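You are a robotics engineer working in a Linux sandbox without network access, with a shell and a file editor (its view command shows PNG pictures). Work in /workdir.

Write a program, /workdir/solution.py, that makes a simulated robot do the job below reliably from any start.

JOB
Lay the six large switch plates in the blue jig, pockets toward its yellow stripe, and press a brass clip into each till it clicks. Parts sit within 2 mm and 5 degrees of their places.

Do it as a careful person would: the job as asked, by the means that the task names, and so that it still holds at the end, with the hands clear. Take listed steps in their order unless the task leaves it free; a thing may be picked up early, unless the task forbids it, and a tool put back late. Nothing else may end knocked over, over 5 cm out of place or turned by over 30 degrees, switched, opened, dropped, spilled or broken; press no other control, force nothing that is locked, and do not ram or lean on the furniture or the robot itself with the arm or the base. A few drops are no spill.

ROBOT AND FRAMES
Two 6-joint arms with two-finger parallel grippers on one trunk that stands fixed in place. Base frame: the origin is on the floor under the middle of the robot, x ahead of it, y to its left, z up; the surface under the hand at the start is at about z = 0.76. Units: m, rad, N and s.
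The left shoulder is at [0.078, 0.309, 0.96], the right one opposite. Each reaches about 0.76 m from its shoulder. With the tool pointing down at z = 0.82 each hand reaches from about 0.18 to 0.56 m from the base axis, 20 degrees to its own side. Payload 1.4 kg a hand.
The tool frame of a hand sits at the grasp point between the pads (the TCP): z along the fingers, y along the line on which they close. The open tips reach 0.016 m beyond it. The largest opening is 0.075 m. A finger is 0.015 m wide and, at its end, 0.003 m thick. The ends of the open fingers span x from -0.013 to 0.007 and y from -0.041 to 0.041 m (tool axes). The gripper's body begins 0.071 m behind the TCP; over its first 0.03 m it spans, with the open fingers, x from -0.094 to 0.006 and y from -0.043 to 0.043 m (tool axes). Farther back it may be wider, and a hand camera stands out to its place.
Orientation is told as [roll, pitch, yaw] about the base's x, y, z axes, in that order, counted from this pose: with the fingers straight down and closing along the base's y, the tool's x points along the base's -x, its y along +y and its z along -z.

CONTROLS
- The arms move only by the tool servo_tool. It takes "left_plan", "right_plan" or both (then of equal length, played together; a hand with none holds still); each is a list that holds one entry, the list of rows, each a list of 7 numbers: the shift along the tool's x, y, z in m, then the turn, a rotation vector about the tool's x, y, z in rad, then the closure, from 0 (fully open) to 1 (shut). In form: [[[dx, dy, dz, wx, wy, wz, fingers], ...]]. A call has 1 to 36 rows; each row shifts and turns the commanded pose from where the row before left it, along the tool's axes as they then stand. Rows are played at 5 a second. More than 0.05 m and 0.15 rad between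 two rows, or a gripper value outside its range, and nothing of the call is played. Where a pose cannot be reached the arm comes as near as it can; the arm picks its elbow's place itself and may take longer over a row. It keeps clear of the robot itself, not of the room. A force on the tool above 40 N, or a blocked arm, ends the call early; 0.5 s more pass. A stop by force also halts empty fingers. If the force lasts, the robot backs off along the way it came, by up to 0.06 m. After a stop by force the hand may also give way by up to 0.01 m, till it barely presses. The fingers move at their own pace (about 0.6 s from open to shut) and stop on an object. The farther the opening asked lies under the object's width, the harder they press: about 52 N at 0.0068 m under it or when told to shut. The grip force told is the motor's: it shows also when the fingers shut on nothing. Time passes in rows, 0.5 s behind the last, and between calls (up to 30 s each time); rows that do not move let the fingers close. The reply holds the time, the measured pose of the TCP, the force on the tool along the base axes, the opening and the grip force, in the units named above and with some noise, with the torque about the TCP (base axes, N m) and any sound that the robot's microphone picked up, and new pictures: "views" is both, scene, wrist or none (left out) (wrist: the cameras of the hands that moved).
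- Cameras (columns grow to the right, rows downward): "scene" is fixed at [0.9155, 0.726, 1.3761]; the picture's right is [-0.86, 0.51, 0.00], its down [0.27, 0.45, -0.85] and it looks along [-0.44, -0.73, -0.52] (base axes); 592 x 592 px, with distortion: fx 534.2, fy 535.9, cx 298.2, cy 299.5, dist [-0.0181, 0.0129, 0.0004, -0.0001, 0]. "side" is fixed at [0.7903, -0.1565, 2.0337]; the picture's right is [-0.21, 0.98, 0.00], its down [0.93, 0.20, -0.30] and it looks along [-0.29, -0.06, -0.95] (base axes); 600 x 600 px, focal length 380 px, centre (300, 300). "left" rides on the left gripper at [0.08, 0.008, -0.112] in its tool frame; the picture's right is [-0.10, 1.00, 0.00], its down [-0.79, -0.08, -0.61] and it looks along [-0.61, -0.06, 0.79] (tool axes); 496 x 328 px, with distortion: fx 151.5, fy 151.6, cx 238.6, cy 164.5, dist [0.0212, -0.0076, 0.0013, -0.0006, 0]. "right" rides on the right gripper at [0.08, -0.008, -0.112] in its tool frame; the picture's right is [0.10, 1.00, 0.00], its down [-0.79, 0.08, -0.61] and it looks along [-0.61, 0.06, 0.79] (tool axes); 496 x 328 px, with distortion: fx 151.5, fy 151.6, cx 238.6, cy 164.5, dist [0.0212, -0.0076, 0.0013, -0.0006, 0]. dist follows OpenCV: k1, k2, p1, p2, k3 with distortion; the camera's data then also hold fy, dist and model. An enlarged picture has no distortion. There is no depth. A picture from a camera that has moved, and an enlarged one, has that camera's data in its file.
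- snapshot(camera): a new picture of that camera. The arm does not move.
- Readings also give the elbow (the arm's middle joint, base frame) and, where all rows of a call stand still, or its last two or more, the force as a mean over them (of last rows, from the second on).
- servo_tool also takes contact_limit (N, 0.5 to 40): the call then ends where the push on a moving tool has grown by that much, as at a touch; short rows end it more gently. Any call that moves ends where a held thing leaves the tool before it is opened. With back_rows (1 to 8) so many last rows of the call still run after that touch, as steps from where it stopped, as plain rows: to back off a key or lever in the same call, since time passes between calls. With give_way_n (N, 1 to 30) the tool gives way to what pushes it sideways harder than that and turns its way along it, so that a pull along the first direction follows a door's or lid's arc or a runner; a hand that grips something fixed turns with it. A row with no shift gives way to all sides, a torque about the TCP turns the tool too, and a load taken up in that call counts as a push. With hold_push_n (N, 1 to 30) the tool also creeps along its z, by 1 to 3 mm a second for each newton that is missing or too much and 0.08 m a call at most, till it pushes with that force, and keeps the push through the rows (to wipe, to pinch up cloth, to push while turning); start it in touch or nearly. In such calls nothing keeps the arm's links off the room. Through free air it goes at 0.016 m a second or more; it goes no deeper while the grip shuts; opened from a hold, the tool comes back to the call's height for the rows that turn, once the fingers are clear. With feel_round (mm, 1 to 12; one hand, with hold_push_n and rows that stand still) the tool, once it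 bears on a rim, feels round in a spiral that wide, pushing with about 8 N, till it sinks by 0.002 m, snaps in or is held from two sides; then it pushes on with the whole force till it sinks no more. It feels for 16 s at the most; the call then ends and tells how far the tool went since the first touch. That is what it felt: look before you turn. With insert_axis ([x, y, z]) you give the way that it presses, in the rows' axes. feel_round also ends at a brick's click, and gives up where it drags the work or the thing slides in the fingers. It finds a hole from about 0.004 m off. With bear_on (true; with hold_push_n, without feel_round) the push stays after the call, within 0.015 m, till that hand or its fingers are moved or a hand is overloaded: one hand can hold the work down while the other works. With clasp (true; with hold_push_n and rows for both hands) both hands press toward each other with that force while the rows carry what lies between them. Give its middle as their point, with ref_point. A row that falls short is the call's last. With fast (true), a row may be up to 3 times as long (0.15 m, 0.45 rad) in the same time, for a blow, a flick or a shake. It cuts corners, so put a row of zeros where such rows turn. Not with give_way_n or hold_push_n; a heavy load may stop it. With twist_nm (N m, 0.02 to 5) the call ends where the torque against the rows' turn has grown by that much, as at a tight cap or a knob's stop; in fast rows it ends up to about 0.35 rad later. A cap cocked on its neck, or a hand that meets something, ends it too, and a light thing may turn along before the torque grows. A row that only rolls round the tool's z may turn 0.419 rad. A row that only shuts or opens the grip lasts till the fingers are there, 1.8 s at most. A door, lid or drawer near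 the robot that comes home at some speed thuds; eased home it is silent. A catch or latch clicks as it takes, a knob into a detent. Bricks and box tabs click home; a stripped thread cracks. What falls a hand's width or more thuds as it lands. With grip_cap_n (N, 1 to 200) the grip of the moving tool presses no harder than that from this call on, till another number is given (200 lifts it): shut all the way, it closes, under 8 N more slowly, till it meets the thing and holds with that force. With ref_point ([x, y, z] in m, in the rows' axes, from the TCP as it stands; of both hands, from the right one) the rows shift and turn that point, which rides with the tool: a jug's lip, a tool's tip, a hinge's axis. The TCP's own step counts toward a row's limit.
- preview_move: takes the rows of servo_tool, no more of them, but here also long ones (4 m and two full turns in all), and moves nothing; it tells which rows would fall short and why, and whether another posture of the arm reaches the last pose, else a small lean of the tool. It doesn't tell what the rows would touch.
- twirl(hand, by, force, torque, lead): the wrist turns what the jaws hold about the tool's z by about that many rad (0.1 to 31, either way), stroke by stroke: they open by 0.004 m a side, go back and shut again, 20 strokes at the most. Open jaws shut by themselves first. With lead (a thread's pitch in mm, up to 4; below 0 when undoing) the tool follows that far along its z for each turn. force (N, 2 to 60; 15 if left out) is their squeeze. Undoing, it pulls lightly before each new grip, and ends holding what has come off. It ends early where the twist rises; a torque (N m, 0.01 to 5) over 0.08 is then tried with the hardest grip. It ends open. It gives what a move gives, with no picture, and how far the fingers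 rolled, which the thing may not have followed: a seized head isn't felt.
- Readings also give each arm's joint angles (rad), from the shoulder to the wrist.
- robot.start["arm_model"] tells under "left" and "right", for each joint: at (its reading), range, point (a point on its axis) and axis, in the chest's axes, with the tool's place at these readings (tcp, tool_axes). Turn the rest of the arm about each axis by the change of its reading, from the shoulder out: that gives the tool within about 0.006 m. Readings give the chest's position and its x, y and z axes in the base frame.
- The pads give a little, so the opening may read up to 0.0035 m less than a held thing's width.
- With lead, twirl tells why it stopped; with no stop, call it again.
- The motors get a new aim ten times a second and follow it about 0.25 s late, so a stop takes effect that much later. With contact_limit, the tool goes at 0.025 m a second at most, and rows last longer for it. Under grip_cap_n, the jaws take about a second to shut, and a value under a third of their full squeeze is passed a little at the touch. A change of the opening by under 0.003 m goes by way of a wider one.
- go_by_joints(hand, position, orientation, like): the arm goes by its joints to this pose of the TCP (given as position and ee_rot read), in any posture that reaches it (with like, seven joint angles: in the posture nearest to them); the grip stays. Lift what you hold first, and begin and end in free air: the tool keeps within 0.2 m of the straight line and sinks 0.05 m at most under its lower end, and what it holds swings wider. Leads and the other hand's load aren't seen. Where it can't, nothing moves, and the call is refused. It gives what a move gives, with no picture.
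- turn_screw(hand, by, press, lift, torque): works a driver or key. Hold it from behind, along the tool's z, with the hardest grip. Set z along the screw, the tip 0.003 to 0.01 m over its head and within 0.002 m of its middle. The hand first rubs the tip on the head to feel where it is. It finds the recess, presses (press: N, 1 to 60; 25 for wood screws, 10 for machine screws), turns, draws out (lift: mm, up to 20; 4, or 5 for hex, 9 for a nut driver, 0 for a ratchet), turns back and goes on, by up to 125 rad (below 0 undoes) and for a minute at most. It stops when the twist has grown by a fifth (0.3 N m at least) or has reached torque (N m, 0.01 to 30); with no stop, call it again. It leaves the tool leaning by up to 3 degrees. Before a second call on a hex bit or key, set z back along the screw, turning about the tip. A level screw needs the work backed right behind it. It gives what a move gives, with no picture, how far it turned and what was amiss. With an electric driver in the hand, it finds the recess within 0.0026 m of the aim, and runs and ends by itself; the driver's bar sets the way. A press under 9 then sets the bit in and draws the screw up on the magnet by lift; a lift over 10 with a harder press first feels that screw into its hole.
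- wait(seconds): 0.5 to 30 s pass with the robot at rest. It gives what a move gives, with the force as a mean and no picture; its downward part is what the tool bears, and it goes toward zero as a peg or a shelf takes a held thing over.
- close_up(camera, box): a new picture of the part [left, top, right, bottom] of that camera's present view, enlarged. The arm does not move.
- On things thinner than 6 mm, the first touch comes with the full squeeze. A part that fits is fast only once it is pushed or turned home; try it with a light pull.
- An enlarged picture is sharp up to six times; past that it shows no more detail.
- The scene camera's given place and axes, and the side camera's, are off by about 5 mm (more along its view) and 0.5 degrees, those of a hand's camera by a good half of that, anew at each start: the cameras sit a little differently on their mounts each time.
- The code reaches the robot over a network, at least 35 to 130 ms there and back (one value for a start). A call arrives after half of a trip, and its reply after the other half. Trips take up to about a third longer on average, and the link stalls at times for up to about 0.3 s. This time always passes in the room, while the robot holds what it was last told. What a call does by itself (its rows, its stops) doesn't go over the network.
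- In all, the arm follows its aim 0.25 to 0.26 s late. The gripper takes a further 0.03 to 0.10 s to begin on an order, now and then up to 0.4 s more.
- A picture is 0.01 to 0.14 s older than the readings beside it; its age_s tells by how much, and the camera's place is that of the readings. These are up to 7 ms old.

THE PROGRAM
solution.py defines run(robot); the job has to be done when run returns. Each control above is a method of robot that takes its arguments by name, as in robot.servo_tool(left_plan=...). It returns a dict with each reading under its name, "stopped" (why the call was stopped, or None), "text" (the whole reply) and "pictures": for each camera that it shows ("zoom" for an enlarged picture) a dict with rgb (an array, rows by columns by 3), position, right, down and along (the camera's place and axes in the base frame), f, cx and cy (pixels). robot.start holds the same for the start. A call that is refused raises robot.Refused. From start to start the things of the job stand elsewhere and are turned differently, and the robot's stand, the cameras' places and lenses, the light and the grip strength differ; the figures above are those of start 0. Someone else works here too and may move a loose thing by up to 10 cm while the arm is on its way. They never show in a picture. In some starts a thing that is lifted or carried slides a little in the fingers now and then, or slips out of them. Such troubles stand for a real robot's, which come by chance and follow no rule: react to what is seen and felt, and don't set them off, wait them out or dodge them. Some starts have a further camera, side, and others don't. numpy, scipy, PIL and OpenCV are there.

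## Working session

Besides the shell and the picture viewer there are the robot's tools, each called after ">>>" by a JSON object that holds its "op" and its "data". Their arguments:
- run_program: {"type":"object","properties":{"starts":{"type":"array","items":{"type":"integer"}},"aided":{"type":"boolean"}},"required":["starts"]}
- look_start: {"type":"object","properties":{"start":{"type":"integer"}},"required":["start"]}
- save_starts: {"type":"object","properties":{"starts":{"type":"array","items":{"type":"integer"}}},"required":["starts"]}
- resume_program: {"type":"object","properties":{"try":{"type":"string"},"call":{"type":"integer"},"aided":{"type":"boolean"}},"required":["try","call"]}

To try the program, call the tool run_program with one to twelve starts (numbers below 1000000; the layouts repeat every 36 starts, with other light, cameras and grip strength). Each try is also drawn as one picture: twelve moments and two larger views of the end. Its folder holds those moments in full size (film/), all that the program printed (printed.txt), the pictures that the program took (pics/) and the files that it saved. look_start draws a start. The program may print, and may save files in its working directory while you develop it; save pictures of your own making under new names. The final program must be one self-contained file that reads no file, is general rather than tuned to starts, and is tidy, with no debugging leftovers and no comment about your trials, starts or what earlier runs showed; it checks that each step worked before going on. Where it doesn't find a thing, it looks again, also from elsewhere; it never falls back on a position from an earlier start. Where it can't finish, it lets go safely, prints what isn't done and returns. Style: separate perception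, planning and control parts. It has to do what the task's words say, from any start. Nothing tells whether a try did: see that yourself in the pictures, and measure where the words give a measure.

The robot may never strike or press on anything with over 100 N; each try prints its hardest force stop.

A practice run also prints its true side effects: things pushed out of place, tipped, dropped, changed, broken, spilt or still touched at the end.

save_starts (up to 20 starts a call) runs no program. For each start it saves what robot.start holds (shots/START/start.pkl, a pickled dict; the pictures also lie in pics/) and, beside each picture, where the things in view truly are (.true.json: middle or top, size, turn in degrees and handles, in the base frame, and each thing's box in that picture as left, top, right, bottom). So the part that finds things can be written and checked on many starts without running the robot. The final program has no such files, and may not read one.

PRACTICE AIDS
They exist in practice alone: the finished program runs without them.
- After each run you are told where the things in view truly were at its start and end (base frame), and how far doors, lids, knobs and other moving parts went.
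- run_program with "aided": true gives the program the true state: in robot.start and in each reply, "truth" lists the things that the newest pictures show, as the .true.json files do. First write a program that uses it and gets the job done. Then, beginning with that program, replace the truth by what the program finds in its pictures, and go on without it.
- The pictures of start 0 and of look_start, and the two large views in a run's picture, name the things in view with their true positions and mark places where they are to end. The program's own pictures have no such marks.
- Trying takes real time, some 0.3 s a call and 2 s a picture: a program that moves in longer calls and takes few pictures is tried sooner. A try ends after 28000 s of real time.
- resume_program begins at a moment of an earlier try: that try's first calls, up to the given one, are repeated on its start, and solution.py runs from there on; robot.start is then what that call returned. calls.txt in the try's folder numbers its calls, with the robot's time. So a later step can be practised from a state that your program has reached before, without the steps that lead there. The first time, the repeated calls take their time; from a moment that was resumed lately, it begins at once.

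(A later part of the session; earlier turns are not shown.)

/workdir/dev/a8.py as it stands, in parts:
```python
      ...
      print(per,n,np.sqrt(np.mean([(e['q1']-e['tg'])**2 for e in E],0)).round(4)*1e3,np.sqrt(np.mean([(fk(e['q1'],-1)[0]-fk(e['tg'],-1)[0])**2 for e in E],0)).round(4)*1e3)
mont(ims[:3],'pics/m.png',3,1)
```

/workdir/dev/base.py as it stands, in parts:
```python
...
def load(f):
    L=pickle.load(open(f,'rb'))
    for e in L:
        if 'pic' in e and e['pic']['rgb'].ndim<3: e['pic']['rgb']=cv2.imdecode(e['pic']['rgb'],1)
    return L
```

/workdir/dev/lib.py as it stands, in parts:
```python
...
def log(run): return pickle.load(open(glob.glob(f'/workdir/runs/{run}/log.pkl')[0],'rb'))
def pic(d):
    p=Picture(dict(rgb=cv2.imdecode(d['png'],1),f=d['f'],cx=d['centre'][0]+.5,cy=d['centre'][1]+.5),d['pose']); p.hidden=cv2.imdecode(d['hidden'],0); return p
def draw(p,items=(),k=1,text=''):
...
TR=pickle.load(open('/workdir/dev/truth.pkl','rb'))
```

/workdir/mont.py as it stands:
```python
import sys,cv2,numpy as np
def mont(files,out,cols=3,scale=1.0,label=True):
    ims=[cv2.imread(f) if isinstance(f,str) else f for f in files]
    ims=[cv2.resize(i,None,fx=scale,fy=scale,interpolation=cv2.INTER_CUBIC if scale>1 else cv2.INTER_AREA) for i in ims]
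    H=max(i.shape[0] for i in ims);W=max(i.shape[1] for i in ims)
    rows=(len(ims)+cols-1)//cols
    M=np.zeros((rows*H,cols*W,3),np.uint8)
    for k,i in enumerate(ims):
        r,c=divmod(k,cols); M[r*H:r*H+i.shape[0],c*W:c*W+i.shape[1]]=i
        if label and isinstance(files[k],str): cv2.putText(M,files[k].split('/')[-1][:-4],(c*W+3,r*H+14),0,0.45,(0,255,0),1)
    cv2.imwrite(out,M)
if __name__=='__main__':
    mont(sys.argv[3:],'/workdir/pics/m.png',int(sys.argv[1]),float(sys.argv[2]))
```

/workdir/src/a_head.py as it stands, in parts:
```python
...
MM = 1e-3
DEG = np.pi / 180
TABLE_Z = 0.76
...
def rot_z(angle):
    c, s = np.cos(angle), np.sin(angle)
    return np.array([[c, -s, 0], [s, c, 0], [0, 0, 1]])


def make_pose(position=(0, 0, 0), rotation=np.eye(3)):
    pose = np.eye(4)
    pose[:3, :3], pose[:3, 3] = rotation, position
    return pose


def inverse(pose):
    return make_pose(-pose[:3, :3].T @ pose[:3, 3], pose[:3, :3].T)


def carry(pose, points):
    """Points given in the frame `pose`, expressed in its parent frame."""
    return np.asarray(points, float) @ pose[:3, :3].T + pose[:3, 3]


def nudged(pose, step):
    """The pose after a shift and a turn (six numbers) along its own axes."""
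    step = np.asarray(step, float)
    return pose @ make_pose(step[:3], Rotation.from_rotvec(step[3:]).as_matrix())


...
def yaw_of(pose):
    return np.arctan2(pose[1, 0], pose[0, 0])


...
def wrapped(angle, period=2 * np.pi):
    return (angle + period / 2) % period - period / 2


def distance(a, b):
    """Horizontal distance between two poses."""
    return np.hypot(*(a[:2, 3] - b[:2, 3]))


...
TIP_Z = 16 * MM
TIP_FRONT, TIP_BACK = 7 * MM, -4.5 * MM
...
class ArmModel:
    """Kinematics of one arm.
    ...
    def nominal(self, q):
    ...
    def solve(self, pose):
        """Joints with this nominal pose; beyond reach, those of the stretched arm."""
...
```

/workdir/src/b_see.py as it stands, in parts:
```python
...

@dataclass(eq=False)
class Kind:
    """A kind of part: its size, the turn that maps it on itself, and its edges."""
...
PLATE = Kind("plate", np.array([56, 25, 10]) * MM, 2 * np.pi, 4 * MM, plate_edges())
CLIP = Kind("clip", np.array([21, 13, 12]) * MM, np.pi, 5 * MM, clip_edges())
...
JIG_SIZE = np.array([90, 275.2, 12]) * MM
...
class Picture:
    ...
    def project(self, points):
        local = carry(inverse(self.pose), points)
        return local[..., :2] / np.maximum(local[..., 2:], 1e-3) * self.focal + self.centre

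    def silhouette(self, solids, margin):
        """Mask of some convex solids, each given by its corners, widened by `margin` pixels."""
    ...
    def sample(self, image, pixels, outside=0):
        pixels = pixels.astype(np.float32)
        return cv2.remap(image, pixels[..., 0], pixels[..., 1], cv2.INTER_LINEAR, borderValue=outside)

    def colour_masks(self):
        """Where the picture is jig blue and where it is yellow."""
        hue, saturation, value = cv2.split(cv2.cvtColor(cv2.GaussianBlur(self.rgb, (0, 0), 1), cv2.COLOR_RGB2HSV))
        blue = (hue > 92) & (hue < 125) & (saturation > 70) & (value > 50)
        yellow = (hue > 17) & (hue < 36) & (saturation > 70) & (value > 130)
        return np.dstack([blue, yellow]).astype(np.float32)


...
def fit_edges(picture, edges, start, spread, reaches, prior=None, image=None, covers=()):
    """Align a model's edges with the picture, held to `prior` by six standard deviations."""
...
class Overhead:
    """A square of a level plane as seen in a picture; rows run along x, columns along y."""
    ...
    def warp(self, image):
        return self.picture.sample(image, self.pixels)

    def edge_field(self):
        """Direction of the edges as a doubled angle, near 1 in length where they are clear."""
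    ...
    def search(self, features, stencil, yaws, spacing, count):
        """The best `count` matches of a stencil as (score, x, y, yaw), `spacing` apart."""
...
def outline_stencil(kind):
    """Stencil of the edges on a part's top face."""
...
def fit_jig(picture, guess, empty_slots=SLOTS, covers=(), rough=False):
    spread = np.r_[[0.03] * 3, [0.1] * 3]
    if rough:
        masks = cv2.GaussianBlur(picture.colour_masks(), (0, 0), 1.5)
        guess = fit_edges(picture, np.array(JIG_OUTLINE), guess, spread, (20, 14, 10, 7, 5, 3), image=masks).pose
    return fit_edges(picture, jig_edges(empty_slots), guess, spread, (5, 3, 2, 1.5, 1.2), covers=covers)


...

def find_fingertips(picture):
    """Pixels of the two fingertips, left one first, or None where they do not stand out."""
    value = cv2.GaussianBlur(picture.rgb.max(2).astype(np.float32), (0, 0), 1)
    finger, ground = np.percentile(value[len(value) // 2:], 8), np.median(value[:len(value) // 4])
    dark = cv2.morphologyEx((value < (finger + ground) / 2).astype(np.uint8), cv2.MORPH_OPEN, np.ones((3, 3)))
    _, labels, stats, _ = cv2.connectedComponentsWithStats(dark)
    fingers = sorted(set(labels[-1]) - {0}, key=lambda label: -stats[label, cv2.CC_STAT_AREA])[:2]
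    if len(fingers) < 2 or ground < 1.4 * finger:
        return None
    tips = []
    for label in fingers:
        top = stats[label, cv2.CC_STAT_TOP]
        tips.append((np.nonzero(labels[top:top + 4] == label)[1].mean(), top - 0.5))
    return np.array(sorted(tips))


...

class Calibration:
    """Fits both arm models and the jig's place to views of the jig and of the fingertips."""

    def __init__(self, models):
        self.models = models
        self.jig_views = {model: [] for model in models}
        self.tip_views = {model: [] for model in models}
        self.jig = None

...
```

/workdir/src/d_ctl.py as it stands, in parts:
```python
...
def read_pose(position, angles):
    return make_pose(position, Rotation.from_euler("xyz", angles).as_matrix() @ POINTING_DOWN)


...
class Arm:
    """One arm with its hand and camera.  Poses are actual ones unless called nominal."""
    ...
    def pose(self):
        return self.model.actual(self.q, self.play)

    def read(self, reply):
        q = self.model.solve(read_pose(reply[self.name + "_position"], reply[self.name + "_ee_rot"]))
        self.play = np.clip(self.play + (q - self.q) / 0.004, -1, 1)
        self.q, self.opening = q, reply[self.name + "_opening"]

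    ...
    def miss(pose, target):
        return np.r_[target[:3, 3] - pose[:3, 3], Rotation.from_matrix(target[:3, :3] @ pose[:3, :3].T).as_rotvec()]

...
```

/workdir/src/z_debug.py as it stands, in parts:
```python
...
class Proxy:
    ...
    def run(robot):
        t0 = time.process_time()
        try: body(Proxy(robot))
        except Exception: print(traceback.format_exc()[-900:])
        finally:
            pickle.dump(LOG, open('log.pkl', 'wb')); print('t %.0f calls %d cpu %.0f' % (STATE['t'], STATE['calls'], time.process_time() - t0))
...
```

```bash
cd /workdir; cat > /tmp/v.py <<'E'
exec(open('/workdir/dev/lib.py').read())
import time
ims=[]
for s in (8,35):
    L=log(f'010_start{s}'); e=[e for e in L if e['tag']=='cal'][0]; J=e['jig']
    Jt=make_pose((0.395,{8:0,22:-.1,35:-.05}[s],0.772)); W=J@inverse(Jt)
    for e in L:
        if e['tag']=='survey':
            p=pic(e['picture']); out=[]; t=time.time()
            for kind,nm in((PLATE,'large'),(CLIP,'brass')):
                tr=[W@make_pose((*t['centre'][:2],0.76),rot_z(t['yaw']*DEG)) for t in TR[s] if nm in t['name']]
                o=Overhead(p,e['point'],0.15,0.76+kind.size[2],1*MM)
                for sc,x,y,yaw in o.search(o.edge_field(),outline_stencil(kind),np.arange(0,kind.period,(6 if kind is PLATE else 12)*DEG),0.02,6):
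                    g=make_pose((x,y,0.76),rot_z(yaw)); f=fit_edges(p,kind.edges,g,[.005,.005,.002,.01,.01,.1],(2.5,1.5,1.2))
                    k=min(tr,key=lambda t:distance(t,f.pose)); ok=distance(k,f.pose)<0.008
                    if ok or f.score>0.7 or sc>0.3: out.append((kind,f,ok)); print(s,kind.name,int(ok),'%.2f %.2f %d'%(sc,f.score,f.seen),(f.pose[:3,3]-k[:3,3])*1e3 if ok else '',round(wrapped(yaw_of(f.pose)-yaw_of(k),kind.period)/DEG) if ok else '',end=' | ')
            ims.append(draw(p,[(k.edges,f.pose) for k,f,ok in out],text='%.1f'%(time.time()-t)))
mont(ims[:20],'pics/m.png',4,0.8)
E
python3 /tmp/v.py | sed 's/  */ /g' | tr '|' '\n' | sort -k2,3 | cut -c1-70 | awk '{printf "%s;",$0}' | cut -c1-9000
```

```text
 ; 35 clip 0 0.30 0.21 42 ; 35 clip 0 0.31 0.30 42 ; 35 clip 0 0.31 0.40 32 ; 35 clip 0 0.31 0.45 42 ; 35 clip 0 0.31 0.62 42 ; 35 clip 0 0.32 0.40 42 ; 35 clip 0 0.32 0.43 42 ; 35 clip 0 0.33 0.32 42 ; 35 clip 0 0.33 0.33 32 ; 35 clip 0 0.33 0.43 34 ; 35 clip 0 0.34 0.29 42 ; 35 clip 0 0.34 0.30 42 ; 35 clip 0 0.35 0.30 32 ; 35 clip 0 0.35 0.32 42 ; 35 clip 0 0.35 0.62 32 ; 35 clip 0 0.36 0.26 32 ; 35 clip 0 0.36 0.41 42 ; 35 clip 0 0.36 0.43 42 ; 35 clip 0 0.36 0.45 42 ; 35 clip 0 0.36 0.50 42 ; 35 clip 0 0.37 0.20 42 ; 35 clip 0 0.37 0.27 42 ; 35 clip 0 0.37 0.30 42 ; 35 clip 0 0.37 0.31 32 ; 35 clip 0 0.37 0.31 42 ; 35 clip 0 0.37 0.33 42 ; 35 clip 0 0.37 0.34 42 ; 35 clip 0 0.37 0.42 42 ; 35 clip 0 0.37 0.43 42 ; 35 clip 0 0.37 0.49 42 ; 35 clip 0 0.37 0.54 42 ; 35 clip 0 0.38 0.26 42 ; 35 clip 0 0.38 0.26 42 ; 35 clip 0 0.38 0.28 42 ; 35 clip 0 0.38 0.33 42 ; 35 clip 0 0.38 0.36 32 ; 35 clip 0 0.38 0.40 42 ; 35 clip 0 0.38 0.40 42 ; 35 clip 0 0.38 0.42 42 ; 35 clip 0 0.38 0.50 42 ; 35 clip 0 0.39 0.21 35 ; 35 clip 0 0.39 0.26 42 ; 35 clip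 0 0.39 0.31 42 ; 35 clip 0 0.39 0.41 42 ; 35 clip 0 0.39 0.43 39 ; 35 clip 0 0.39 0.60 42 ; 35 clip 0 0.40 0.40 42 ; 35 clip 0 0.40 0.53 32 ; 35 clip 0 0.41 0.29 42 ; 35 clip 0 0.41 0.32 42 ; 35 clip 0 0.41 0.38 42 ; 35 clip 0 0.41 0.39 42 ; 35 clip 0 0.41 0.40 42 ; 35 clip 0 0.41 0.43 42 ; 35 clip 0 0.41 0.48 34 ; 35 clip 0 0.41 0.48 42 ; 35 clip 0 0.41 0.60 42 ; 35 clip 0 0.41 0.61 42 ; 35 clip 0 0.41 0.64 42 ; 35 clip 0 0.42 0.27 42 ; 35 clip 0 0.42 0.44 42 ; 35 clip 0 0.42 0.52 42 ; 35 clip 0 0.42 0.57 42 ; 35 clip 0 0.42 0.58 42 ; 35 clip 0 0.42 0.81 32 ; 35 clip 0 0.43 0.39 42 ; 35 clip 0 0.43 0.48 42 ; 35 clip 0 0.43 0.50 42 ; 35 clip 0 0.43 0.64 42 ; 35 clip 0 0.44 0.34 42 ; 35 clip 0 0.44 0.40 32 ; 35 clip 0 0.44 0.48 42 ; 35 clip 0 0.44 0.84 32 ; 35 clip 0 0.45 0.31 42 ; 35 clip 0 0.45 0.44 42 ; 35 clip 0 0.46 0.31 42 ; 35 clip 0 0.46 0.39 42 ; 35 clip 0 0.46 0.42 42 ; 35 clip 0 0.46 0.44 42 ; 35 clip 0 0.46 0.72 32 ; 35 clip 0 0.47 0.64 42 ; 35 clip 0 0.48 0.53 42 ; 35 clip 0 0.48 0.61 32 ; 35 clip 0 0.48 0.61 32 ; 35 clip 0 0.53 0.52 32 ; 8 clip 0 0.30 0.37 32 ; 8 clip 0 0.31 0.28 42 ; 8 clip 0 0.31 0.39 42 ; 8 clip 0 0.32 0.19 42 ; 8 clip 0 0.32 0.34 42 ; 8 clip 0 0.32 0.39 34 ; 8 clip 0 0.33 0.33 39 ; 8 clip 0 0.33 0.37 42 ; 8 clip 0 0.33 0.41 32 ; 8 clip 0 0.33 0.43 42 ; 8 clip 0 0.33 0.67 42 ; 8 clip 0 0.34 0.32 32 ; 8 clip 0 0.34 0.45 32 ; 8 clip 0 0.34 0.62 42 ; 8 clip 0 0.35 0.35 42 ; 8 clip 0 0.35 0.37 42 ; 8 clip 0 0.35 0.38 42 ; 8 clip 0 0.35 0.56 32 ; 8 clip 0 0.35 0.65 32 ; 8 clip 0 0.35 0.72 42 ; 8 clip 0 0.36 0.22 42 ; 8 clip 0 0.36 0.31 42 ; 8 clip 0 0.36 0.34 42 ; 8 clip 0 0.36 0.49 32 ; 8 clip 0 0.36 0.51 42 ; 8 clip 0 0.36 0.65 42 ; 8 clip 0 0.37 0.33 42 ; 8 clip 0 0.37 0.39 41 ; 8 clip 0 0.37 0.42 42 ; 8 clip 0 0.37 0.46 42 ; 8 clip 0 0.38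 0.22 39 ; 8 clip 0 0.38 0.26 42 ; 8 clip 0 0.38 0.33 42 ; 8 clip 0 0.38 0.53 42 ; 8 clip 0 0.38 0.60 35 ; 8 clip 0 0.39 0.34 42 ; 8 clip 0 0.39 0.36 42 ; 8 clip 0 0.39 0.38 42 ; 8 clip 0 0.39 0.45 32 ; 8 clip 0 0.39 0.46 42 ; 8 clip 0 0.39 0.50 32 ; 8 clip 0 0.39 0.50 42 ; 8 clip 0 0.40 0.31 42 ; 8 clip 0 0.40 0.41 42 ; 8 clip 0 0.40 0.42 42 ; 8 clip 0 0.40 0.46 42 ; 8 clip 0 0.40 0.48 42 ; 8 clip 0 0.40 0.55 32 ; 8 clip 0 0.41 0.30 42 ; 8 clip 0 0.41 0.39 42 ; 8 clip 0 0.41 0.45 42 ; 8 clip 0 0.41 0.56 42 ; 8 clip 0 0.41 0.62 42 ; 8 clip 0 0.41 0.63 42 ; 8 clip 0 0.42 0.43 32 ; 8 clip 0 0.42 0.44 32 ; 8 clip 0 0.42 0.44 42 ; 8 clip 0 0.42 0.47 42 ; 8 clip 0 0.42 0.53 42 ; 8 clip 0 0.42 0.55 42 ; 8 clip 0 0.42 0.57 42 ; 8 clip 0 0.42 0.58 42 ; 8 clip 0 0.43 0.29 42 ; 8 clip 0 0.43 0.38 38 ; 8 clip 0 0.43 0.38 42 ; 8 clip 0 0.43 0.41 42 ; 8 clip 0 0.43 0.47 32 ; 8 clip 0 0.43 0.58 32 ; 8 clip 0 0.43 0.58 34 ; 8 clip 0 0.43 0.81 32 ; 8 clip 0 0.44 0.44 32 ; 8 clip 0 0.44 0.51 32 ; 8 clip 0 0.46 0.32 42 ; 8 clip 0 0.46 0.35 42 ; 8 clip 0 0.46 0.57 42 ; 8 clip 0 0.47 0.60 42 ; 8 clip 0 0.47 0.72 32 ; 8 clip 0 0.49 0.48 42 ; 8 clip 0 0.49 0.48 42 ; 35 clip 1 0.44 0.88 34 [0.357 1.641 0.208] -2 ; 35 clip 1 0.44 1.00 27 [ 0.647 1.065 -0.572] 0 ; 35 clip 1 0.49 0.97 31 [-0.167 3.232 -0.652] 0 ; 35 clip 1 0.57 0.95 42 [ 0.729 0.222 -0.68 ] 1 ; 35 clip 1 0.58 0.88 42 [ 0.486 2.172 -0.626] 0 ; 35 clip 1 0.59 0.88 42 [-0.639 -1.544 -0.652] -1 ; 35 clip 1 0.60 0.82 34 [ 0.504 -0.83 -0.546] 0 ; 35 clip 1 0.60 0.95 42 [ 1.352 -1.14 -1.585] -1 ; 35 clip 1 0.63 0.85 34 [-0.148 -1.612 -0.704] -1 ; 35 clip 1 0.64 0.88 42 [ 0.347 0.822 -0.814] 0 ; 35 clip 1 0.64 0.90 42 [ 0.698 2.219 -0.583] 0 ; 35 clip 1 0.65 0.97 32 [ 0.224 -0.787 -0.521] 2 ; 35 clip 1 0.69 0.86 42 [ 1.289 1.25 -1.02 ] 1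 ; 8 clip 1 0.43 0.90 42 [-0.857 -0.838 -0.75 ] -2 ; 8 clip 1 0.44 0.74 42 [-0.992 -3.172 -1.022] 2 ; 8 clip 1 0.46 0.76 42 [-1.076 -0.555 -1.175] 1 ; 8 clip 1 0.50 0.90 42 [ 1.622 -1.981 -0.085] 2 ; 8 clip 1 0.51 0.83 42 [-0.252 -1.968 -1.748] 0 ; 8 clip 1 0.51 0.94 34 [ 0.605 -1.85 0.181] 0 ; 8 clip 1 0.51 1.00 32 [ 0.921 -1.476 -0.496] -2 ; 8 clip 1 0.51 1.00 34 [-1.624 -1.211 -0.266] 0 ; 8 clip 1 0.54 0.90 42 [ 1.045 -2.364 -0.743] 0 ; 8 clip 1 0.56 0.74 42 [ 0.735 1.843 -0.162] -8 ; 8 clip 1 0.57 0.88 42 [ 1.601 -1.673 -0.22 ] 1 ; 8 clip 1 0.61 0.97 34 [1.271 0.527 0.322] 0 ; 8 clip 1 0.64 0.93 42 [-0.914 1.892 -0.896] -1 ; 35 plate 0 0.30 0.36 54 ; 35 plate 0 0.30 0.47 30 ; 35 plate 0 0.31 0.36 33 ; 35 plate 0 0.31 0.36 54 ; 35 plate 0 0.31 0.37 48 ; 35 plate 0 0.31 0.40 50 ; 35 plate 0 0.31 0.44 42 ; 35 plate 0 0.31 0.53 54 ; 35 plate 0 0.32 0.18 42 ; 35 plate 0 0.32 0.20 50 ; 35 plate 0 0.32 0.32 44 ; 35 plate 0 0.33 0.21 37 ; 35 plate 0 0.33 0.30 50 ; 35 plate 0 0.33 0.35 50 ; 35 plate 0 0.33 0.40 54 ; 35 plate 0 0.33 0.47 54 ; 35 plate 0 0.34 0.18 54 ; 35 plate 0 0.34 0.24 54 ; 35 plate 0 0.34 0.29 54 ; 35 plate 0 0.34 0.30 54 ; 35 plate 0 0.34 0.36 38 ; 35 plate 0 0.34 0.37 46 ; 35 plate 0 0.34 0.41 54 ; 35 plate 0 0.34 0.44 54 ; 35 plate 0 0.34 0.46 54 ; 35 plate 0 0.34 0.56 50 ; 35 plate 0 0.34 0.63 54 ; 35 plate 0 0.35 0.24 54 ; 35 plate 0 0.35 0.27 54 ; 35 plate 0 0.35 0.28 54 ; 35 plate 0 0.35 0.29 54 ; 35 plate 0 0.35 0.45 54 ; 35 plate 0 0.36 0.19 54 ; 35 plate 0 0.36 0.31 54 ; 35 plate 0 0.36 0.39 50 ; 35 plate 0 0.36 0.45 46 ; 35 plate 0 0.36 0.46 54 ; 35 plate 0 0.36 0.47 46 ; 35 plate 0 0.37 0.22 54 ; 35 plate 0 0.37 0.33 50 ; 35 plate 0 0.37 0.34 46 ; 35 plate 0 0.37 0.36 54 ; 35 plate 0 0.37 0.41 54 ; 35 plate 0 0.37 0.69 54 ; 35 plate 0 0.38 0.31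 46 ; 35 plate 0 0.38 0.31 46 ; 35 plate 0 0.38 0.31 50 ; 35 plate 0 0.38 0.41 54 ; 35 plate 0 0.38 0.46 54 ; 35 plate 0 0.38 0.48 46 ; 35 plate 0 0.39 0.37 46 ; 35 plate 0 0.39 0.37 54 ; 35 plate 0 0.39 0.40 46 ; 35 plate 0 0.39 0.41 54 ; 35 plate 0 0.39 0.45 46 ; 35 plate 0 0.39 0.52 54 ; 35 plate 0 0.39 0.62 54 ; 35 plate 0 0.40 0.36 42 ; 35 plate 0 0.40 0.41 50 ; 35 plate 0 0.40 0.44 54 ; 35 plate 0 0.40 0.44 54 ; 35 plate 0 0.40 0.90 42 ; 35 plate 0 0.41 0.38 54 ; 35 plate 0 0.41 0.51 54 ; 35 plate 0 0.42 0.34 46 ; 35 plate 0 0.42 0.34 54 ; 35 plate 0 0.42 0.45 54 ; 35 plate 0 0.42 0.45 54 ; 35 plate 0 0.42 0.53 54 ; 35 plate 0 0.43 0.37 46 ; 35 plate 0 0.43 0.41 46 ; 35 plate 0 0.43 0.47 54 ; 35 plate 0 0.43 0.61 46 ; 35 plate 0 0.44 0.36 54 ; 35 plate 0 0.44 0.40 34 ; 35 plate 0 0.44 0.88 34 ; 35 plate 0 0.45 0.32 46 ; 35 plate 0 0.45 0.40 49 ; 35 plate 0 0.45 0.55 54 ; 35 plate 0 0.46 0.45 44 ; 35 plate 0 0.46 0.45 54 ; 35 plate 0 0.46 0.56 50 ; 35 plate 0 0.47 0.23 54 ; 35 plate 0 0.47 0.46 50 ; 35 plate 0 0.47 0.50 54 ; 35 plate 0 0.49 0.48 54 ; 35 plate 0 0.49 0.81 54 ; 35 plate 0 0.50 0.34 46 ; 35 plate 0 0.50 0.60 46 ; 35 plate 0 0.52 0.65 54 ; 35 plate 0 0.52 0.68 54 ; 35 plate 0 0.52 0.79 50 ; 35 plate 0 0.55 0.74 54 ; 35 plate 0 0.60 0.68 46 ; 8 plate 0 0.30 0.25 53 ; 8 plate 0 0.31 0.21 54 ; 8 plate 0 0.31 0.36 50 ; 8 plate 0 0.31 0.41 38 ; 8 plate 0 0.31 0.42 39 ; 8 plate 0 0.31 0.47 54 ; 8 plate 0 0.32 0.30 50 ; 8 plate 0 0.32 0.35 50 ; 8 plate 0 0.32 0.48 54 ; 8 plate 0 0.33 0.30 44 ; 8 plate 0 0.33 0.44 54 ; 8 plate 0 0.34 0.35 42 ; 8 plate 0 0.34 0.36 50 ; 8 plate 0 0.34 0.36 50 ; 8 plate 0 0.34 0.38 54 ; 8 plate 0 0.34 0.41 36 ; 8 plate 0 0.34 0.51 46 ; 8 plate 0 0.35 0.20 54 ; 8 plate 0 0.35 0.30 54 ; 8 plate 0 0.35 0.44 54 ; 8 plate 0 0.35 0.45 54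 ; 8 plate 0 0.35 0.51 46 ; 8 plate 0 0.36 0.27 54 ; 8 plate 0 0.36 0.30 50 ; 8 plate 0 0.36 0.36 50 ; 8 plate 0 0.36 0.38 38 ; 8 plate 0 0.36 0.42 42 ; 8 plate 0 0.36 0.43 46 ; 8 plate 0 0.36 0.58 46 ; 8 plate 0 0.36 0.68 54 ; 8 plate 0 0.37 0.23 50 ; 8 plate 0 0.37 0.25 54 ; 8 plate 0 0.37 0.33 42 ; 8 plate 0 0.37 0.37 54 ; 8 plate 0 0.37 0.48 54 ; 8 plate 0 0.37 0.62 54 ; 8 plate 0 0.38 0.24 54 ; 8 plate 0 0.38 0.25 50 ; 8 plate 0 0.38 0.32 39 ; 8 plate 0 0.38 0.46 36 ; 8 plate 0 0.38 0.46 46 ; 8 plate 0 0.38 0.46 50 ; 8 plate 0 0.39 0.28 54 ; 8 plate 0 0.39 0.29 50 ; 8 plate 0 0.39 0.32 50 ; 8 plate 0 0.39 0.46 46 ; 8 plate 0 0.39 0.49 54 ; 8 plate 0 0.39 0.59 46 ; 8 plate 0 0.40 0.23 52 ; 8 plate 0 0.40 0.26 51 ; 8 plate
```

```bash
cd /workdir; cat > /tmp/v.py <<'E'
exec(open('/workdir/dev/lib.py').read())
ims=[]
for s,idx in ((8,(2,4,6,7,12,16)),(22,(1,3,5,12,16,17))):
    S=[e for e in log(f'010_start{s}') if e['tag']=='survey']
    for i in idx: ims.append(draw(pic(S[min(i,len(S)-1)]['picture'])))
mont(ims,'pics/m.png',3,1)
E
python3 /tmp/v.py
```

```text
(no output)
```

View /workdir/pics/m.png

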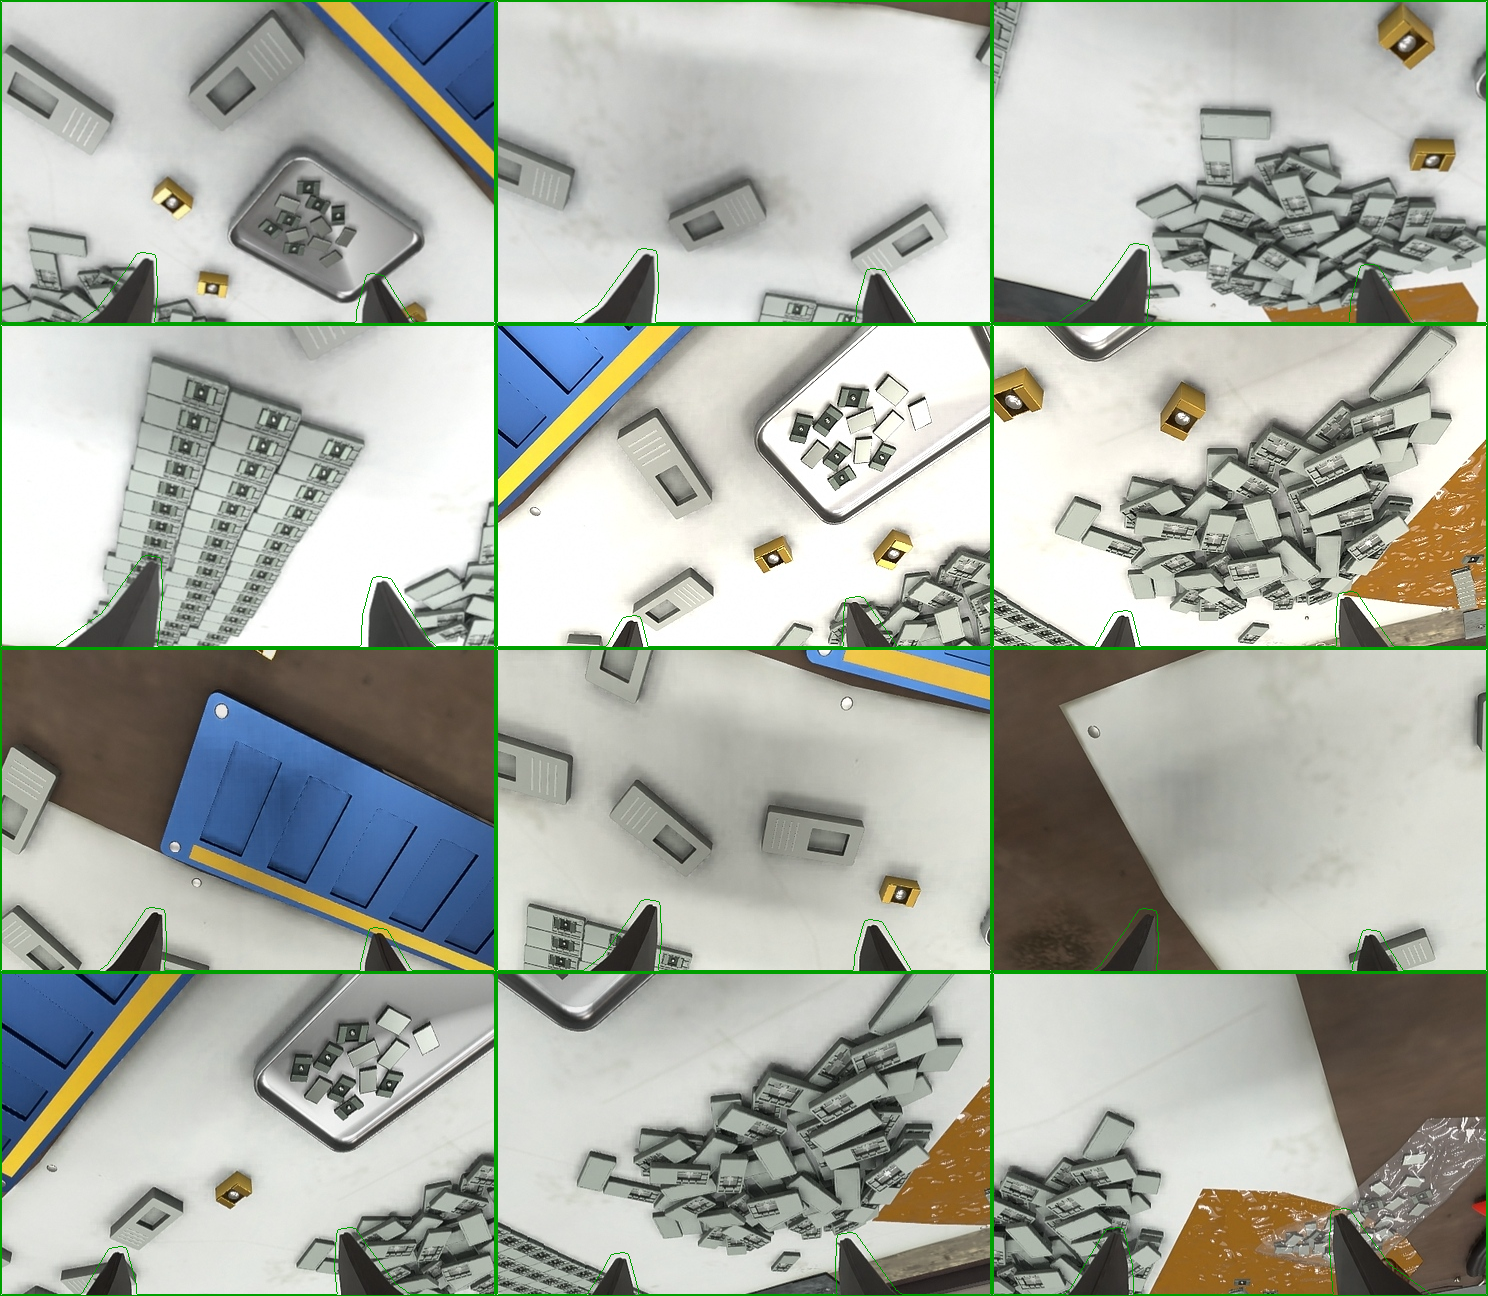

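```bash
cd /workdir; python3 - <<'E'
s=open('src/b_see.py').read()
a=s.index('    def colour_masks(self):'); b=s.index('@dataclass\nclass Fit')
s=s[:a]+'''    def colours(self):
        """How much each pixel is jig blue, and how much brass or yellow, from 0 to 1."""
        red, green, blue = cv2.split(cv2.GaussianBlur(self.rgb.astype(np.float32), (0, 0), 0.8))
        blueness, yellowness = (blue - red) / (blue + 15), (green - blue) / (red + 15)
        return np.dstack([(blueness - 0.3) / 0.15 + 0.5, (yellowness - 0.25) / 0.1 + 0.5]).clip(0, 1)


'''+s[b:]
s=s.replace('picture.colour_masks()','picture.colours()')
a=s.index('def find_fingertips'); b=s.index('class Calibration')
s=s[:a]+'''def likeness(picture, kind, pose):
    """How well the colours at this pose suit the part, from 0 to 1."""
    if kind is PLATE:
        frame = [(x, y, 10) for x in range(-24, 25, 4) for y in (-10.2, 10.2)]
        bars = [(x, y, 10) for x in (-25.2, -5.5, 24.3) for y in range(-8, 9, 4)]
        pixels = picture.project(carry(pose, np.array(frame + bars) * MM))[None]
        face = picture.sample(picture.soft, pixels)[picture.sample(picture.hidden, pixels, 1) == 0]
        if len(face) < 12:
            return 0.0
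        low, high = np.percentile(face.mean(1), (10, 90))
        tint = np.ptp(np.median(face, 0)) / high
        return float(np.clip(2 - (high - low) / high / 0.1, 0, 1) * np.clip(2 - tint / 0.15, 0, 1))
    corners = [carry(pose, kind.corners)]
    scale = picture.focal * MM / np.linalg.norm(pose[:3, 3] - picture.pose[:3, 3])
    inside, near, far = (picture.silhouette(corners, margin * scale) > 0 for margin in (0, 2, 6))
    brass, shown = picture.colours()[..., 1], picture.hidden == 0
    if (inside & shown).sum() < 0.3 * inside.sum() + 1:
        return 0.0
    contrast = brass[inside & shown].mean() - brass[far & ~near & shown].sum() / (far & ~near).sum()
    return float(np.clip(contrast / 0.4, 0, 1))


# Standard deviations of a part's pose where it lies on a known level face.
LYING = np.array([5 * MM, 5 * MM, 1.5 * MM, 0.008, 0.008, 0.15])


def fit_part(picture, kind, guess, spread=LYING, slack=1.5 * MM, prior=None, covers=()):
    """Refine the pose of a part that is within about `slack` of the guess."""
    reach = slack * picture.focal / np.linalg.norm(guess[:3, 3] - picture.pose[:3, 3])
    reaches = np.geomspace(max(reach, 2), 1.3, 5)
    fit = fit_edges(picture, kind.edges, guess, spread, reaches, prior, covers=covers)
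    fit.score *= likeness(picture, kind, fit.pose)
    return fit


def find_parts(picture, kind, centre, half, floor=TABLE_Z, count=8):
    """Upright parts of a kind within `half` of a place, the surest first."""
    overhead = Overhead(picture, centre, half + kind.size[0] / 2, floor + kind.size[2], 1 * MM if half > 0.05 else 0.7 * MM)
    edges = overhead.edge_field()
    if kind is CLIP:
        brass = overhead.warp(picture.colours())[..., 1]
        edges *= np.minimum(cv2.blur(brass, (9, 9)) * 4, 1)[..., None]
    else:
        edges *= np.minimum(1.6 - 2 * cv2.blur(np.linalg.norm(edges, axis=2), (25, 25)), 1).clip(0)[..., None]
    yaws = np.arange(0, kind.period, 5 * DEG if kind is PLATE else 10 * DEG)
    fits = []
    for score, x, y, yaw in overhead.search(edges, outline_stencil(kind), yaws, 0.008, count):
        if score > 0.15:
            guesses = [make_pose((x, y, floor), rot_z(yaw + turn)) for turn in {0, kind.period - np.pi}]
            fits.append(max((fit_part(picture, kind, guess) for guess in guesses), key=lambda fit: fit.score))
    found = []
    for fit in sorted(fits, key=lambda fit: -fit.score):
        if fit.score > 0.6 and fit.seen >= 24 and all(distance(fit.pose, f.pose) > kind.size[1] for f in found):
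            found.append(fit)
    return found


def find_fingertips(picture, jig):
    """Pixels of the two fingertips against the jig, left one first, or None."""
    face = [(x, y, 0) for x in (-0.04, 0.027) for y in (-0.12, 0.12)]
    backdrop = picture.silhouette([carry(jig, face)], 0)
    fingers = cv2.morphologyEx((picture.colours()[..., 0] < 0.5) * backdrop, cv2.MORPH_OPEN, np.ones((3, 3)))
    count, labels, stats, _ = cv2.connectedComponentsWithStats(fingers)
    if count < 3:
        return None
    tips = []
    for label in 1 + np.argsort(stats[1:, cv2.CC_STAT_AREA])[-2:]:
        top = stats[label, cv2.CC_STAT_TOP]
        column = np.nonzero(labels[top:top + 4] == label)[1].mean()
        if top < 4 or not backdrop[top - 4, int(column)]:
            return None
        tips.append((column, top - 0.5))
    return np.array(sorted(tips))


def fingertip_points(opening):
    """The points of the tool that `find_fingertips` sees."""
    return np.array([(TIP_FRONT, side * (opening / 2 + 1.6 * MM), TIP_Z) for side in (-1, 1)])


'''+s[b:]
open('src/b_see.py','w').write(s)
E
cat > /tmp/v.py <<'E'
exec(open('/workdir/dev/lib.py').read())
import time
ims=[]; st={};t0=time.time();n=0
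for s in (8,22,35):
    L=log(f'010_start{s}'); e=[e for e in L if e['tag']=='cal'][0]; J=e['jig']
    Jt=make_pose((0.395,{8:0,22:-.1,35:-.05}[s],0.772)); W=J@inverse(Jt)
    for e in L:
        if e['tag']=='survey':
            p=pic(e['picture']); out=[]; bad=0;n+=1
            for kind,nm in((PLATE,'large'),(CLIP,'brass')):
                tr=[W@make_pose((*t['centre'][:2],0.76),rot_z(t['yaw']*DEG)) for t in TR[s] if nm in t['name']]
                F=find_parts(p,kind,e['point'],0.14); D=st.setdefault(kind.name,dict(tp=[],fp=[],fn=[]))
                for f in F:
                    k=min(tr,key=lambda t:distance(t,f.pose)); ok=distance(k,f.pose)<0.006 and abs(wrapped(yaw_of(f.pose)-yaw_of(k),kind.period))<0.15
                    D['tp' if ok else 'fp'].append((round(f.score,2),f.seen)); out.append((kind.edges,f.pose)); bad|=not ok
                for k in tr:
                    m=p.silhouette([carry(k,kind.corners)],0)>0
                    if m.any() and not p.hidden[m].any() and abs(k[:2,3]-e['point'][:2]).max()<0.14 and all(distance(k,f.pose)>0.006 for f in F):
                        f=fit_part(p,kind,k); D['fn'].append((round(f.score,2),round(likeness(p,kind,f.pose),2))); bad=1; out.append((kind.edges,f.pose))
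            if bad: ims.append(draw(p,out))
for k,D in st.items(): print(k,len(D['tp']),np.array(sorted(D['tp'])[:8]).tolist(),'fp',np.array(D['fp']).tolist(),'fn',np.array(D['fn']).tolist())
print((time.time()-t0)/n,len(ims))
if ims: mont(ims[:12],'pics/m.png',3,1)
E
python3 /tmp/v.py
```

```text
plate 35 [[0.79, 46.0], [0.8, 30.0], [0.85, 46.0], [0.86, 50.0], [0.87, 46.0], [0.88, 50.0], [0.88, 50.0], [0.88, 52.0]] fp [[1.0, 37.0], [0.63, 54.0]] fn [[0.88, 1.0]]
clip 36 [[0.7, 42.0], [0.76, 34.0], [0.76, 42.0], [0.79, 34.0], [0.79, 34.0], [0.81, 42.0], [0.81, 42.0], [0.81, 42.0]] fp [] fn [[0.94, 1.0]]
8.11705379486084 4
```

View /workdir/pics/m.png

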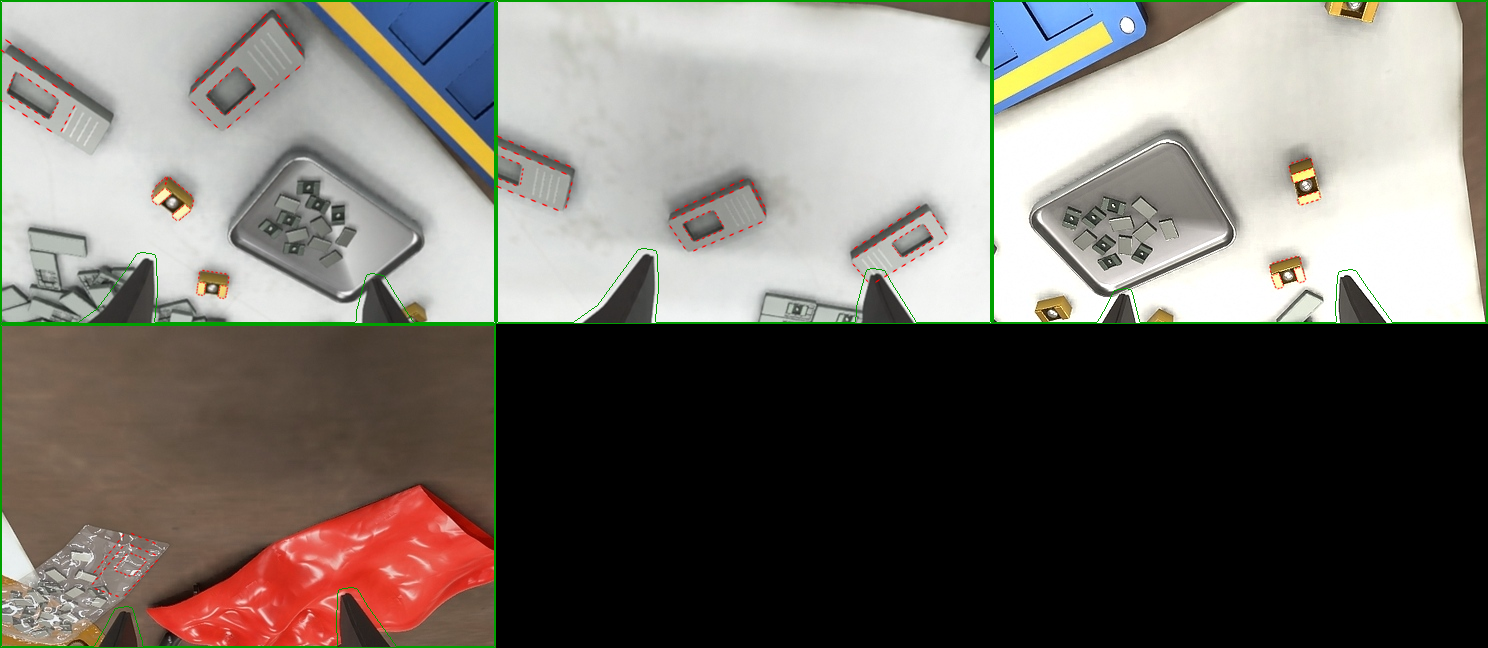

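```bash
cd /workdir; cat > /tmp/p.py <<'E'
exec(open('/workdir/dev/lib.py').read())
import cProfile,pstats,time
e=[e for e in log('010_start8') if e['tag']=='survey'][2]; p=pic(e['picture'])
cProfile.run("find_parts(p,PLATE,e['point'],0.14);find_parts(p,CLIP,e['point'],0.14)",'/tmp/pr'); pstats.Stats('/tmp/pr').sort_stats('tottime').print_stats(6)
t=time.process_time(); w=time.time(); find_parts(p,PLATE,e['point'],0.14); print(time.process_time()-t,time.time()-w)
E
python3 /tmp/p.py | tail -14 | cut -c1-150; uptime; nproc
```

```text
   Ordered by: internal time
   List reduced from 228 to 6 due to restriction <6>

   ncalls  tottime  percall  cumtime  percall filename:lineno(function)
       90    8.036    0.089    8.036    0.089 {matchTemplate}
        2    0.087    0.043    8.309    4.154 <string>:213(search)
       24    0.059    0.002    0.543    0.023 <string>:159(fit_edges)
     4247    0.053    0.000    0.053    0.000 {method 'reduce' of 'numpy.ufunc' objects}


7.029108025999999 7.2854814529418945
 17:50:52 up  1:07,  0 users,  load average: 0.99, 0.95, 0.69
2
```

```bash
cd /workdir; cat > /tmp/v.py <<'E'
exec(open('/workdir/dev/lib.py').read())
J={0:-.05,1:.1,2:-.1,3:0,4:.1,5:.05,6:0,7:-.05,8:0,9:.1,10:-.1,11:.1,12:.05,13:.05,14:-.1,15:.05,16:0,17:.05,18:-.1,19:0,20:-.05,21:0,22:-.1,23:.05,24:0,25:-.05,26:0,27:0,28:-.05,29:.1,30:-.05,31:.1,32:.1,33:0,34:.05,35:-.05}
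J={s:np.array([0.445 if s in(2,7,13,15,34) else 0.395,y]) for s,y in J.items()}; pickle.dump(J,open('dev/jigtrue.pkl','wb'))
print([(s,np.array(t['centre'][:2])-J[s],t['yaw']) for s in TR for t in TR[s] if 'dish' in t['name']][:2])
def outline(c,size,yaw):
    u=np.linspace(-1,1,120); P=np.r_[np.c_[u,0*u+1],np.c_[u,0*u-1],np.c_[0*u+1,u],np.c_[0*u-1,u]]*size[:2]/2
    return P@rot_z(yaw*DEG)[:2,:2].T+c[:2]
from scipy.spatial.distance import cdist
dy=[t['yaw'] for s in TR for t in TR[s] if 'dish' in t['name']][0]
G={'jig':[],'dish':[],'part':[]}; im=np.full((650,1100,3),255,np.uint8)
def dr(P,col):
    for p in P: cv2.circle(im,(int(500-p[1]*1000),int(420-p[0]*1000)),0,col)
for s in TR:
    ps=[outline(np.array(t['centre'][:2])-J[s],np.array(t['size']),t['yaw']) for t in TR[s] if 'large' in t['name'] or 'brass' in t['name']]
    jig=outline(np.zeros(2),JIG_SIZE,0); dish=outline(np.array([.135,.075]),np.array([.11,.08]),dy); dr(jig,(255,0,0)); dr(dish,(0,0,255))
    for i,p in enumerate(ps):
        dr(p,(0,0,0)); G['jig'].append(cdist(p,jig).min()); G['dish'].append(cdist(p,dish).min()); G['part']+=[cdist(p[::4],o[::4]).min() for o in ps[:i]]
    for t in TR[s]:
        if 'moulded' in t['name'] or 'assembled' in t['name']: dr(outline(np.array(t['centre'][:2])-J[s],np.array(t['size']),t['yaw']),(0,160,0))
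for k in G: print(k,(np.sort(G[k])[:24]*1e3).round())
cv2.imwrite('pics/m.png',im)
E
python3 /tmp/v.py
```

```text
[(16, array([0.135, 0.075]), 94.0), (20, array([0.135, 0.075]), 94.0)]
jig [ 0.  1.  1.  2.  3.  3.  4.  5.  5.  6.  6.  6.  7.  7.  7.  7.  8.  8.  9. 10. 11. 11. 12. 13.]
dish [17. 19. 20. 21. 21. 21. 23. 24. 24. 25. 26. 26. 27. 27. 27. 28. 28. 28. 29. 29. 29. 29. 29. 30.]
part [17. 19. 20. 20. 20. 21. 21. 21. 21. 21. 22. 23. 23. 23. 24. 24. 25. 25. 25. 26. 26. 26. 26. 27.]
```

View /workdir/pics/m.png

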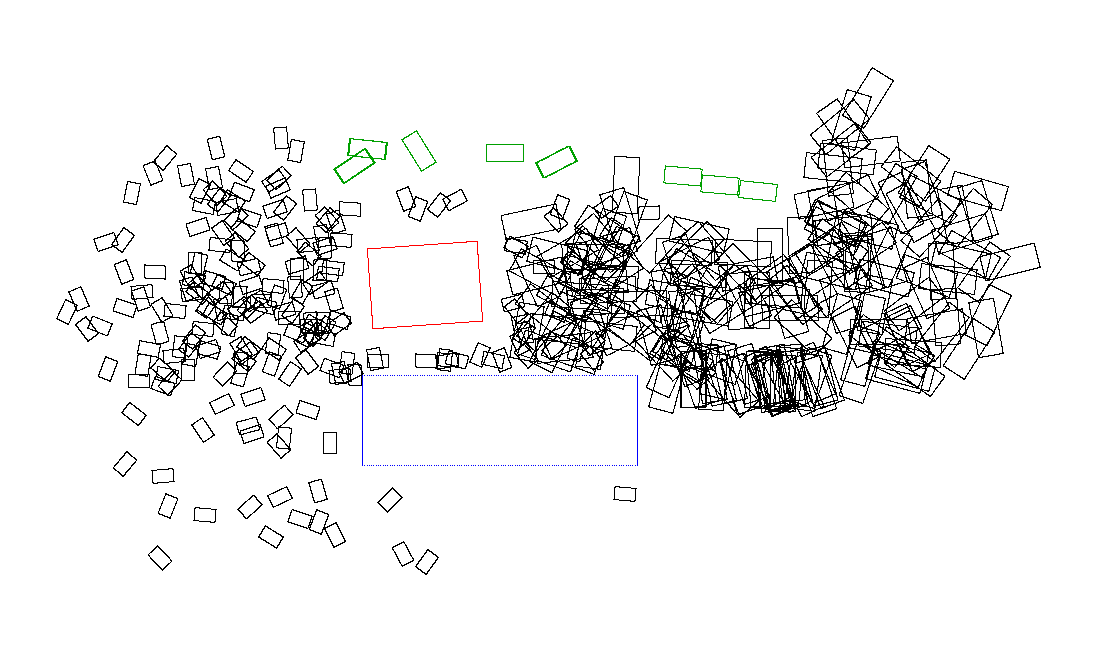

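```bash
cd /workdir; cat > /tmp/v.py <<'E'
exec(open('/workdir/dev/lib.py').read())
for s in (8,22,35):
  L=log(f'010_start{s}'); st=pickle.load(open(f'shots/{s}/start.pkl','rb'))
  for h,sd in(('left',1),('right',-1)):
    m=ArmModel(sd,np.eye(4)); aim=read_pose(st[h+'_position'],st[h+'_ee_rot']); X=[];Y=[]
    for e in L:
        if e['tag']=='call' and h+'_plan' in e['kw'] and e['n']=='servo_tool':
            for r in e['kw'][h+'_plan'][0]: aim=nudged(aim,r[:6])
            r=e['r']; P=read_pose(r[h+'_position'],r[h+'_ee_rot']); q=m.solve(P)
            Jm=np.column_stack([Arm.miss(P,m.nominal(q+1e-5*a))/1e-5-Arm.miss(P,m.nominal(q))/1e-5 for a in np.eye(6)])
            X.append(m.solve(aim)-q); Y.append(-Jm.T@np.r_[r[h+'_force'],r[h+'_torque']])
    X,Y=np.array(X),np.array(Y)
    print(s,h[0],len(X),' | '.join('%.0f r%.2f b%.1f'%(np.polyfit(X[:,j],Y[:,j],1)[0],np.corrcoef(X[:,j],Y[:,j])[0,1],X[:,j].mean()*1e3) for j in range(6)),np.abs(Y).max(0))
print([e['r'] for e in L if e['tag']=='call' and e['n']=='close_up'][0])
E
python3 /tmp/v.py
```

```text
8 l 76 13 r0.24 b-0.3 | 7 r0.30 b-6.0 | 25 r0.36 b0.0 | 5 r0.09 b0.5 | 2 r0.17 b-1.2 | 3 r0.33 b2.4 [0.587 0.666 1.371 1.155 0.239 0.122]
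8 r 61 25 r0.42 b0.5 | 0 r0.01 b-0.5 | 53 r0.67 b1.1 | -5 r-0.08 b-3.8 | 2 r0.12 b-1.3 | 3 r0.33 b-1.4 [0.582 1.005 1.631 1.267 0.232 0.129]
22 l 82 30 r0.38 b-0.8 | -5 r-0.14 b-0.6 | 28 r0.26 b1.4 | 10 r0.13 b-0.7 | 3 r0.25 b-0.4 | 2 r0.12 b0.3 [0.604 1.164 2.206 1.92  0.23  0.276]
22 r 73 11 r0.21 b-1.5 | -4 r-0.13 b-2.0 | 39 r0.56 b-2.5 | -10 r-0.17 b0.9 | 0 r0.01 b-2.1 | 3 r0.37 b4.2 [0.398 1.426 2.129 1.691 0.248 0.152]
35 l 75 18 r0.27 b-1.5 | -3 r-0.11 b-4.2 | 34 r0.44 b0.8 | -3 r-0.04 b-0.9 | 3 r0.24 b-3.0 | 4 r0.47 b-2.8 [0.619 1.625 2.414 2.183 0.268 0.154]
35 r 56 24 r0.50 b-0.2 | 2 r0.06 b-2.8 | 47 r0.46 b0.4 | -3 r-0.04 b-1.7 | 1 r0.10 b1.3 | 3 r0.42 b2.3 [0.433 0.96  2.124 2.039 0.21  0.175]
{'stopped': None, 'text': '1.55 times; it has an f, cx and cy of its own', '1.55 times; it has an f, cx and cy of its own': ''}
```

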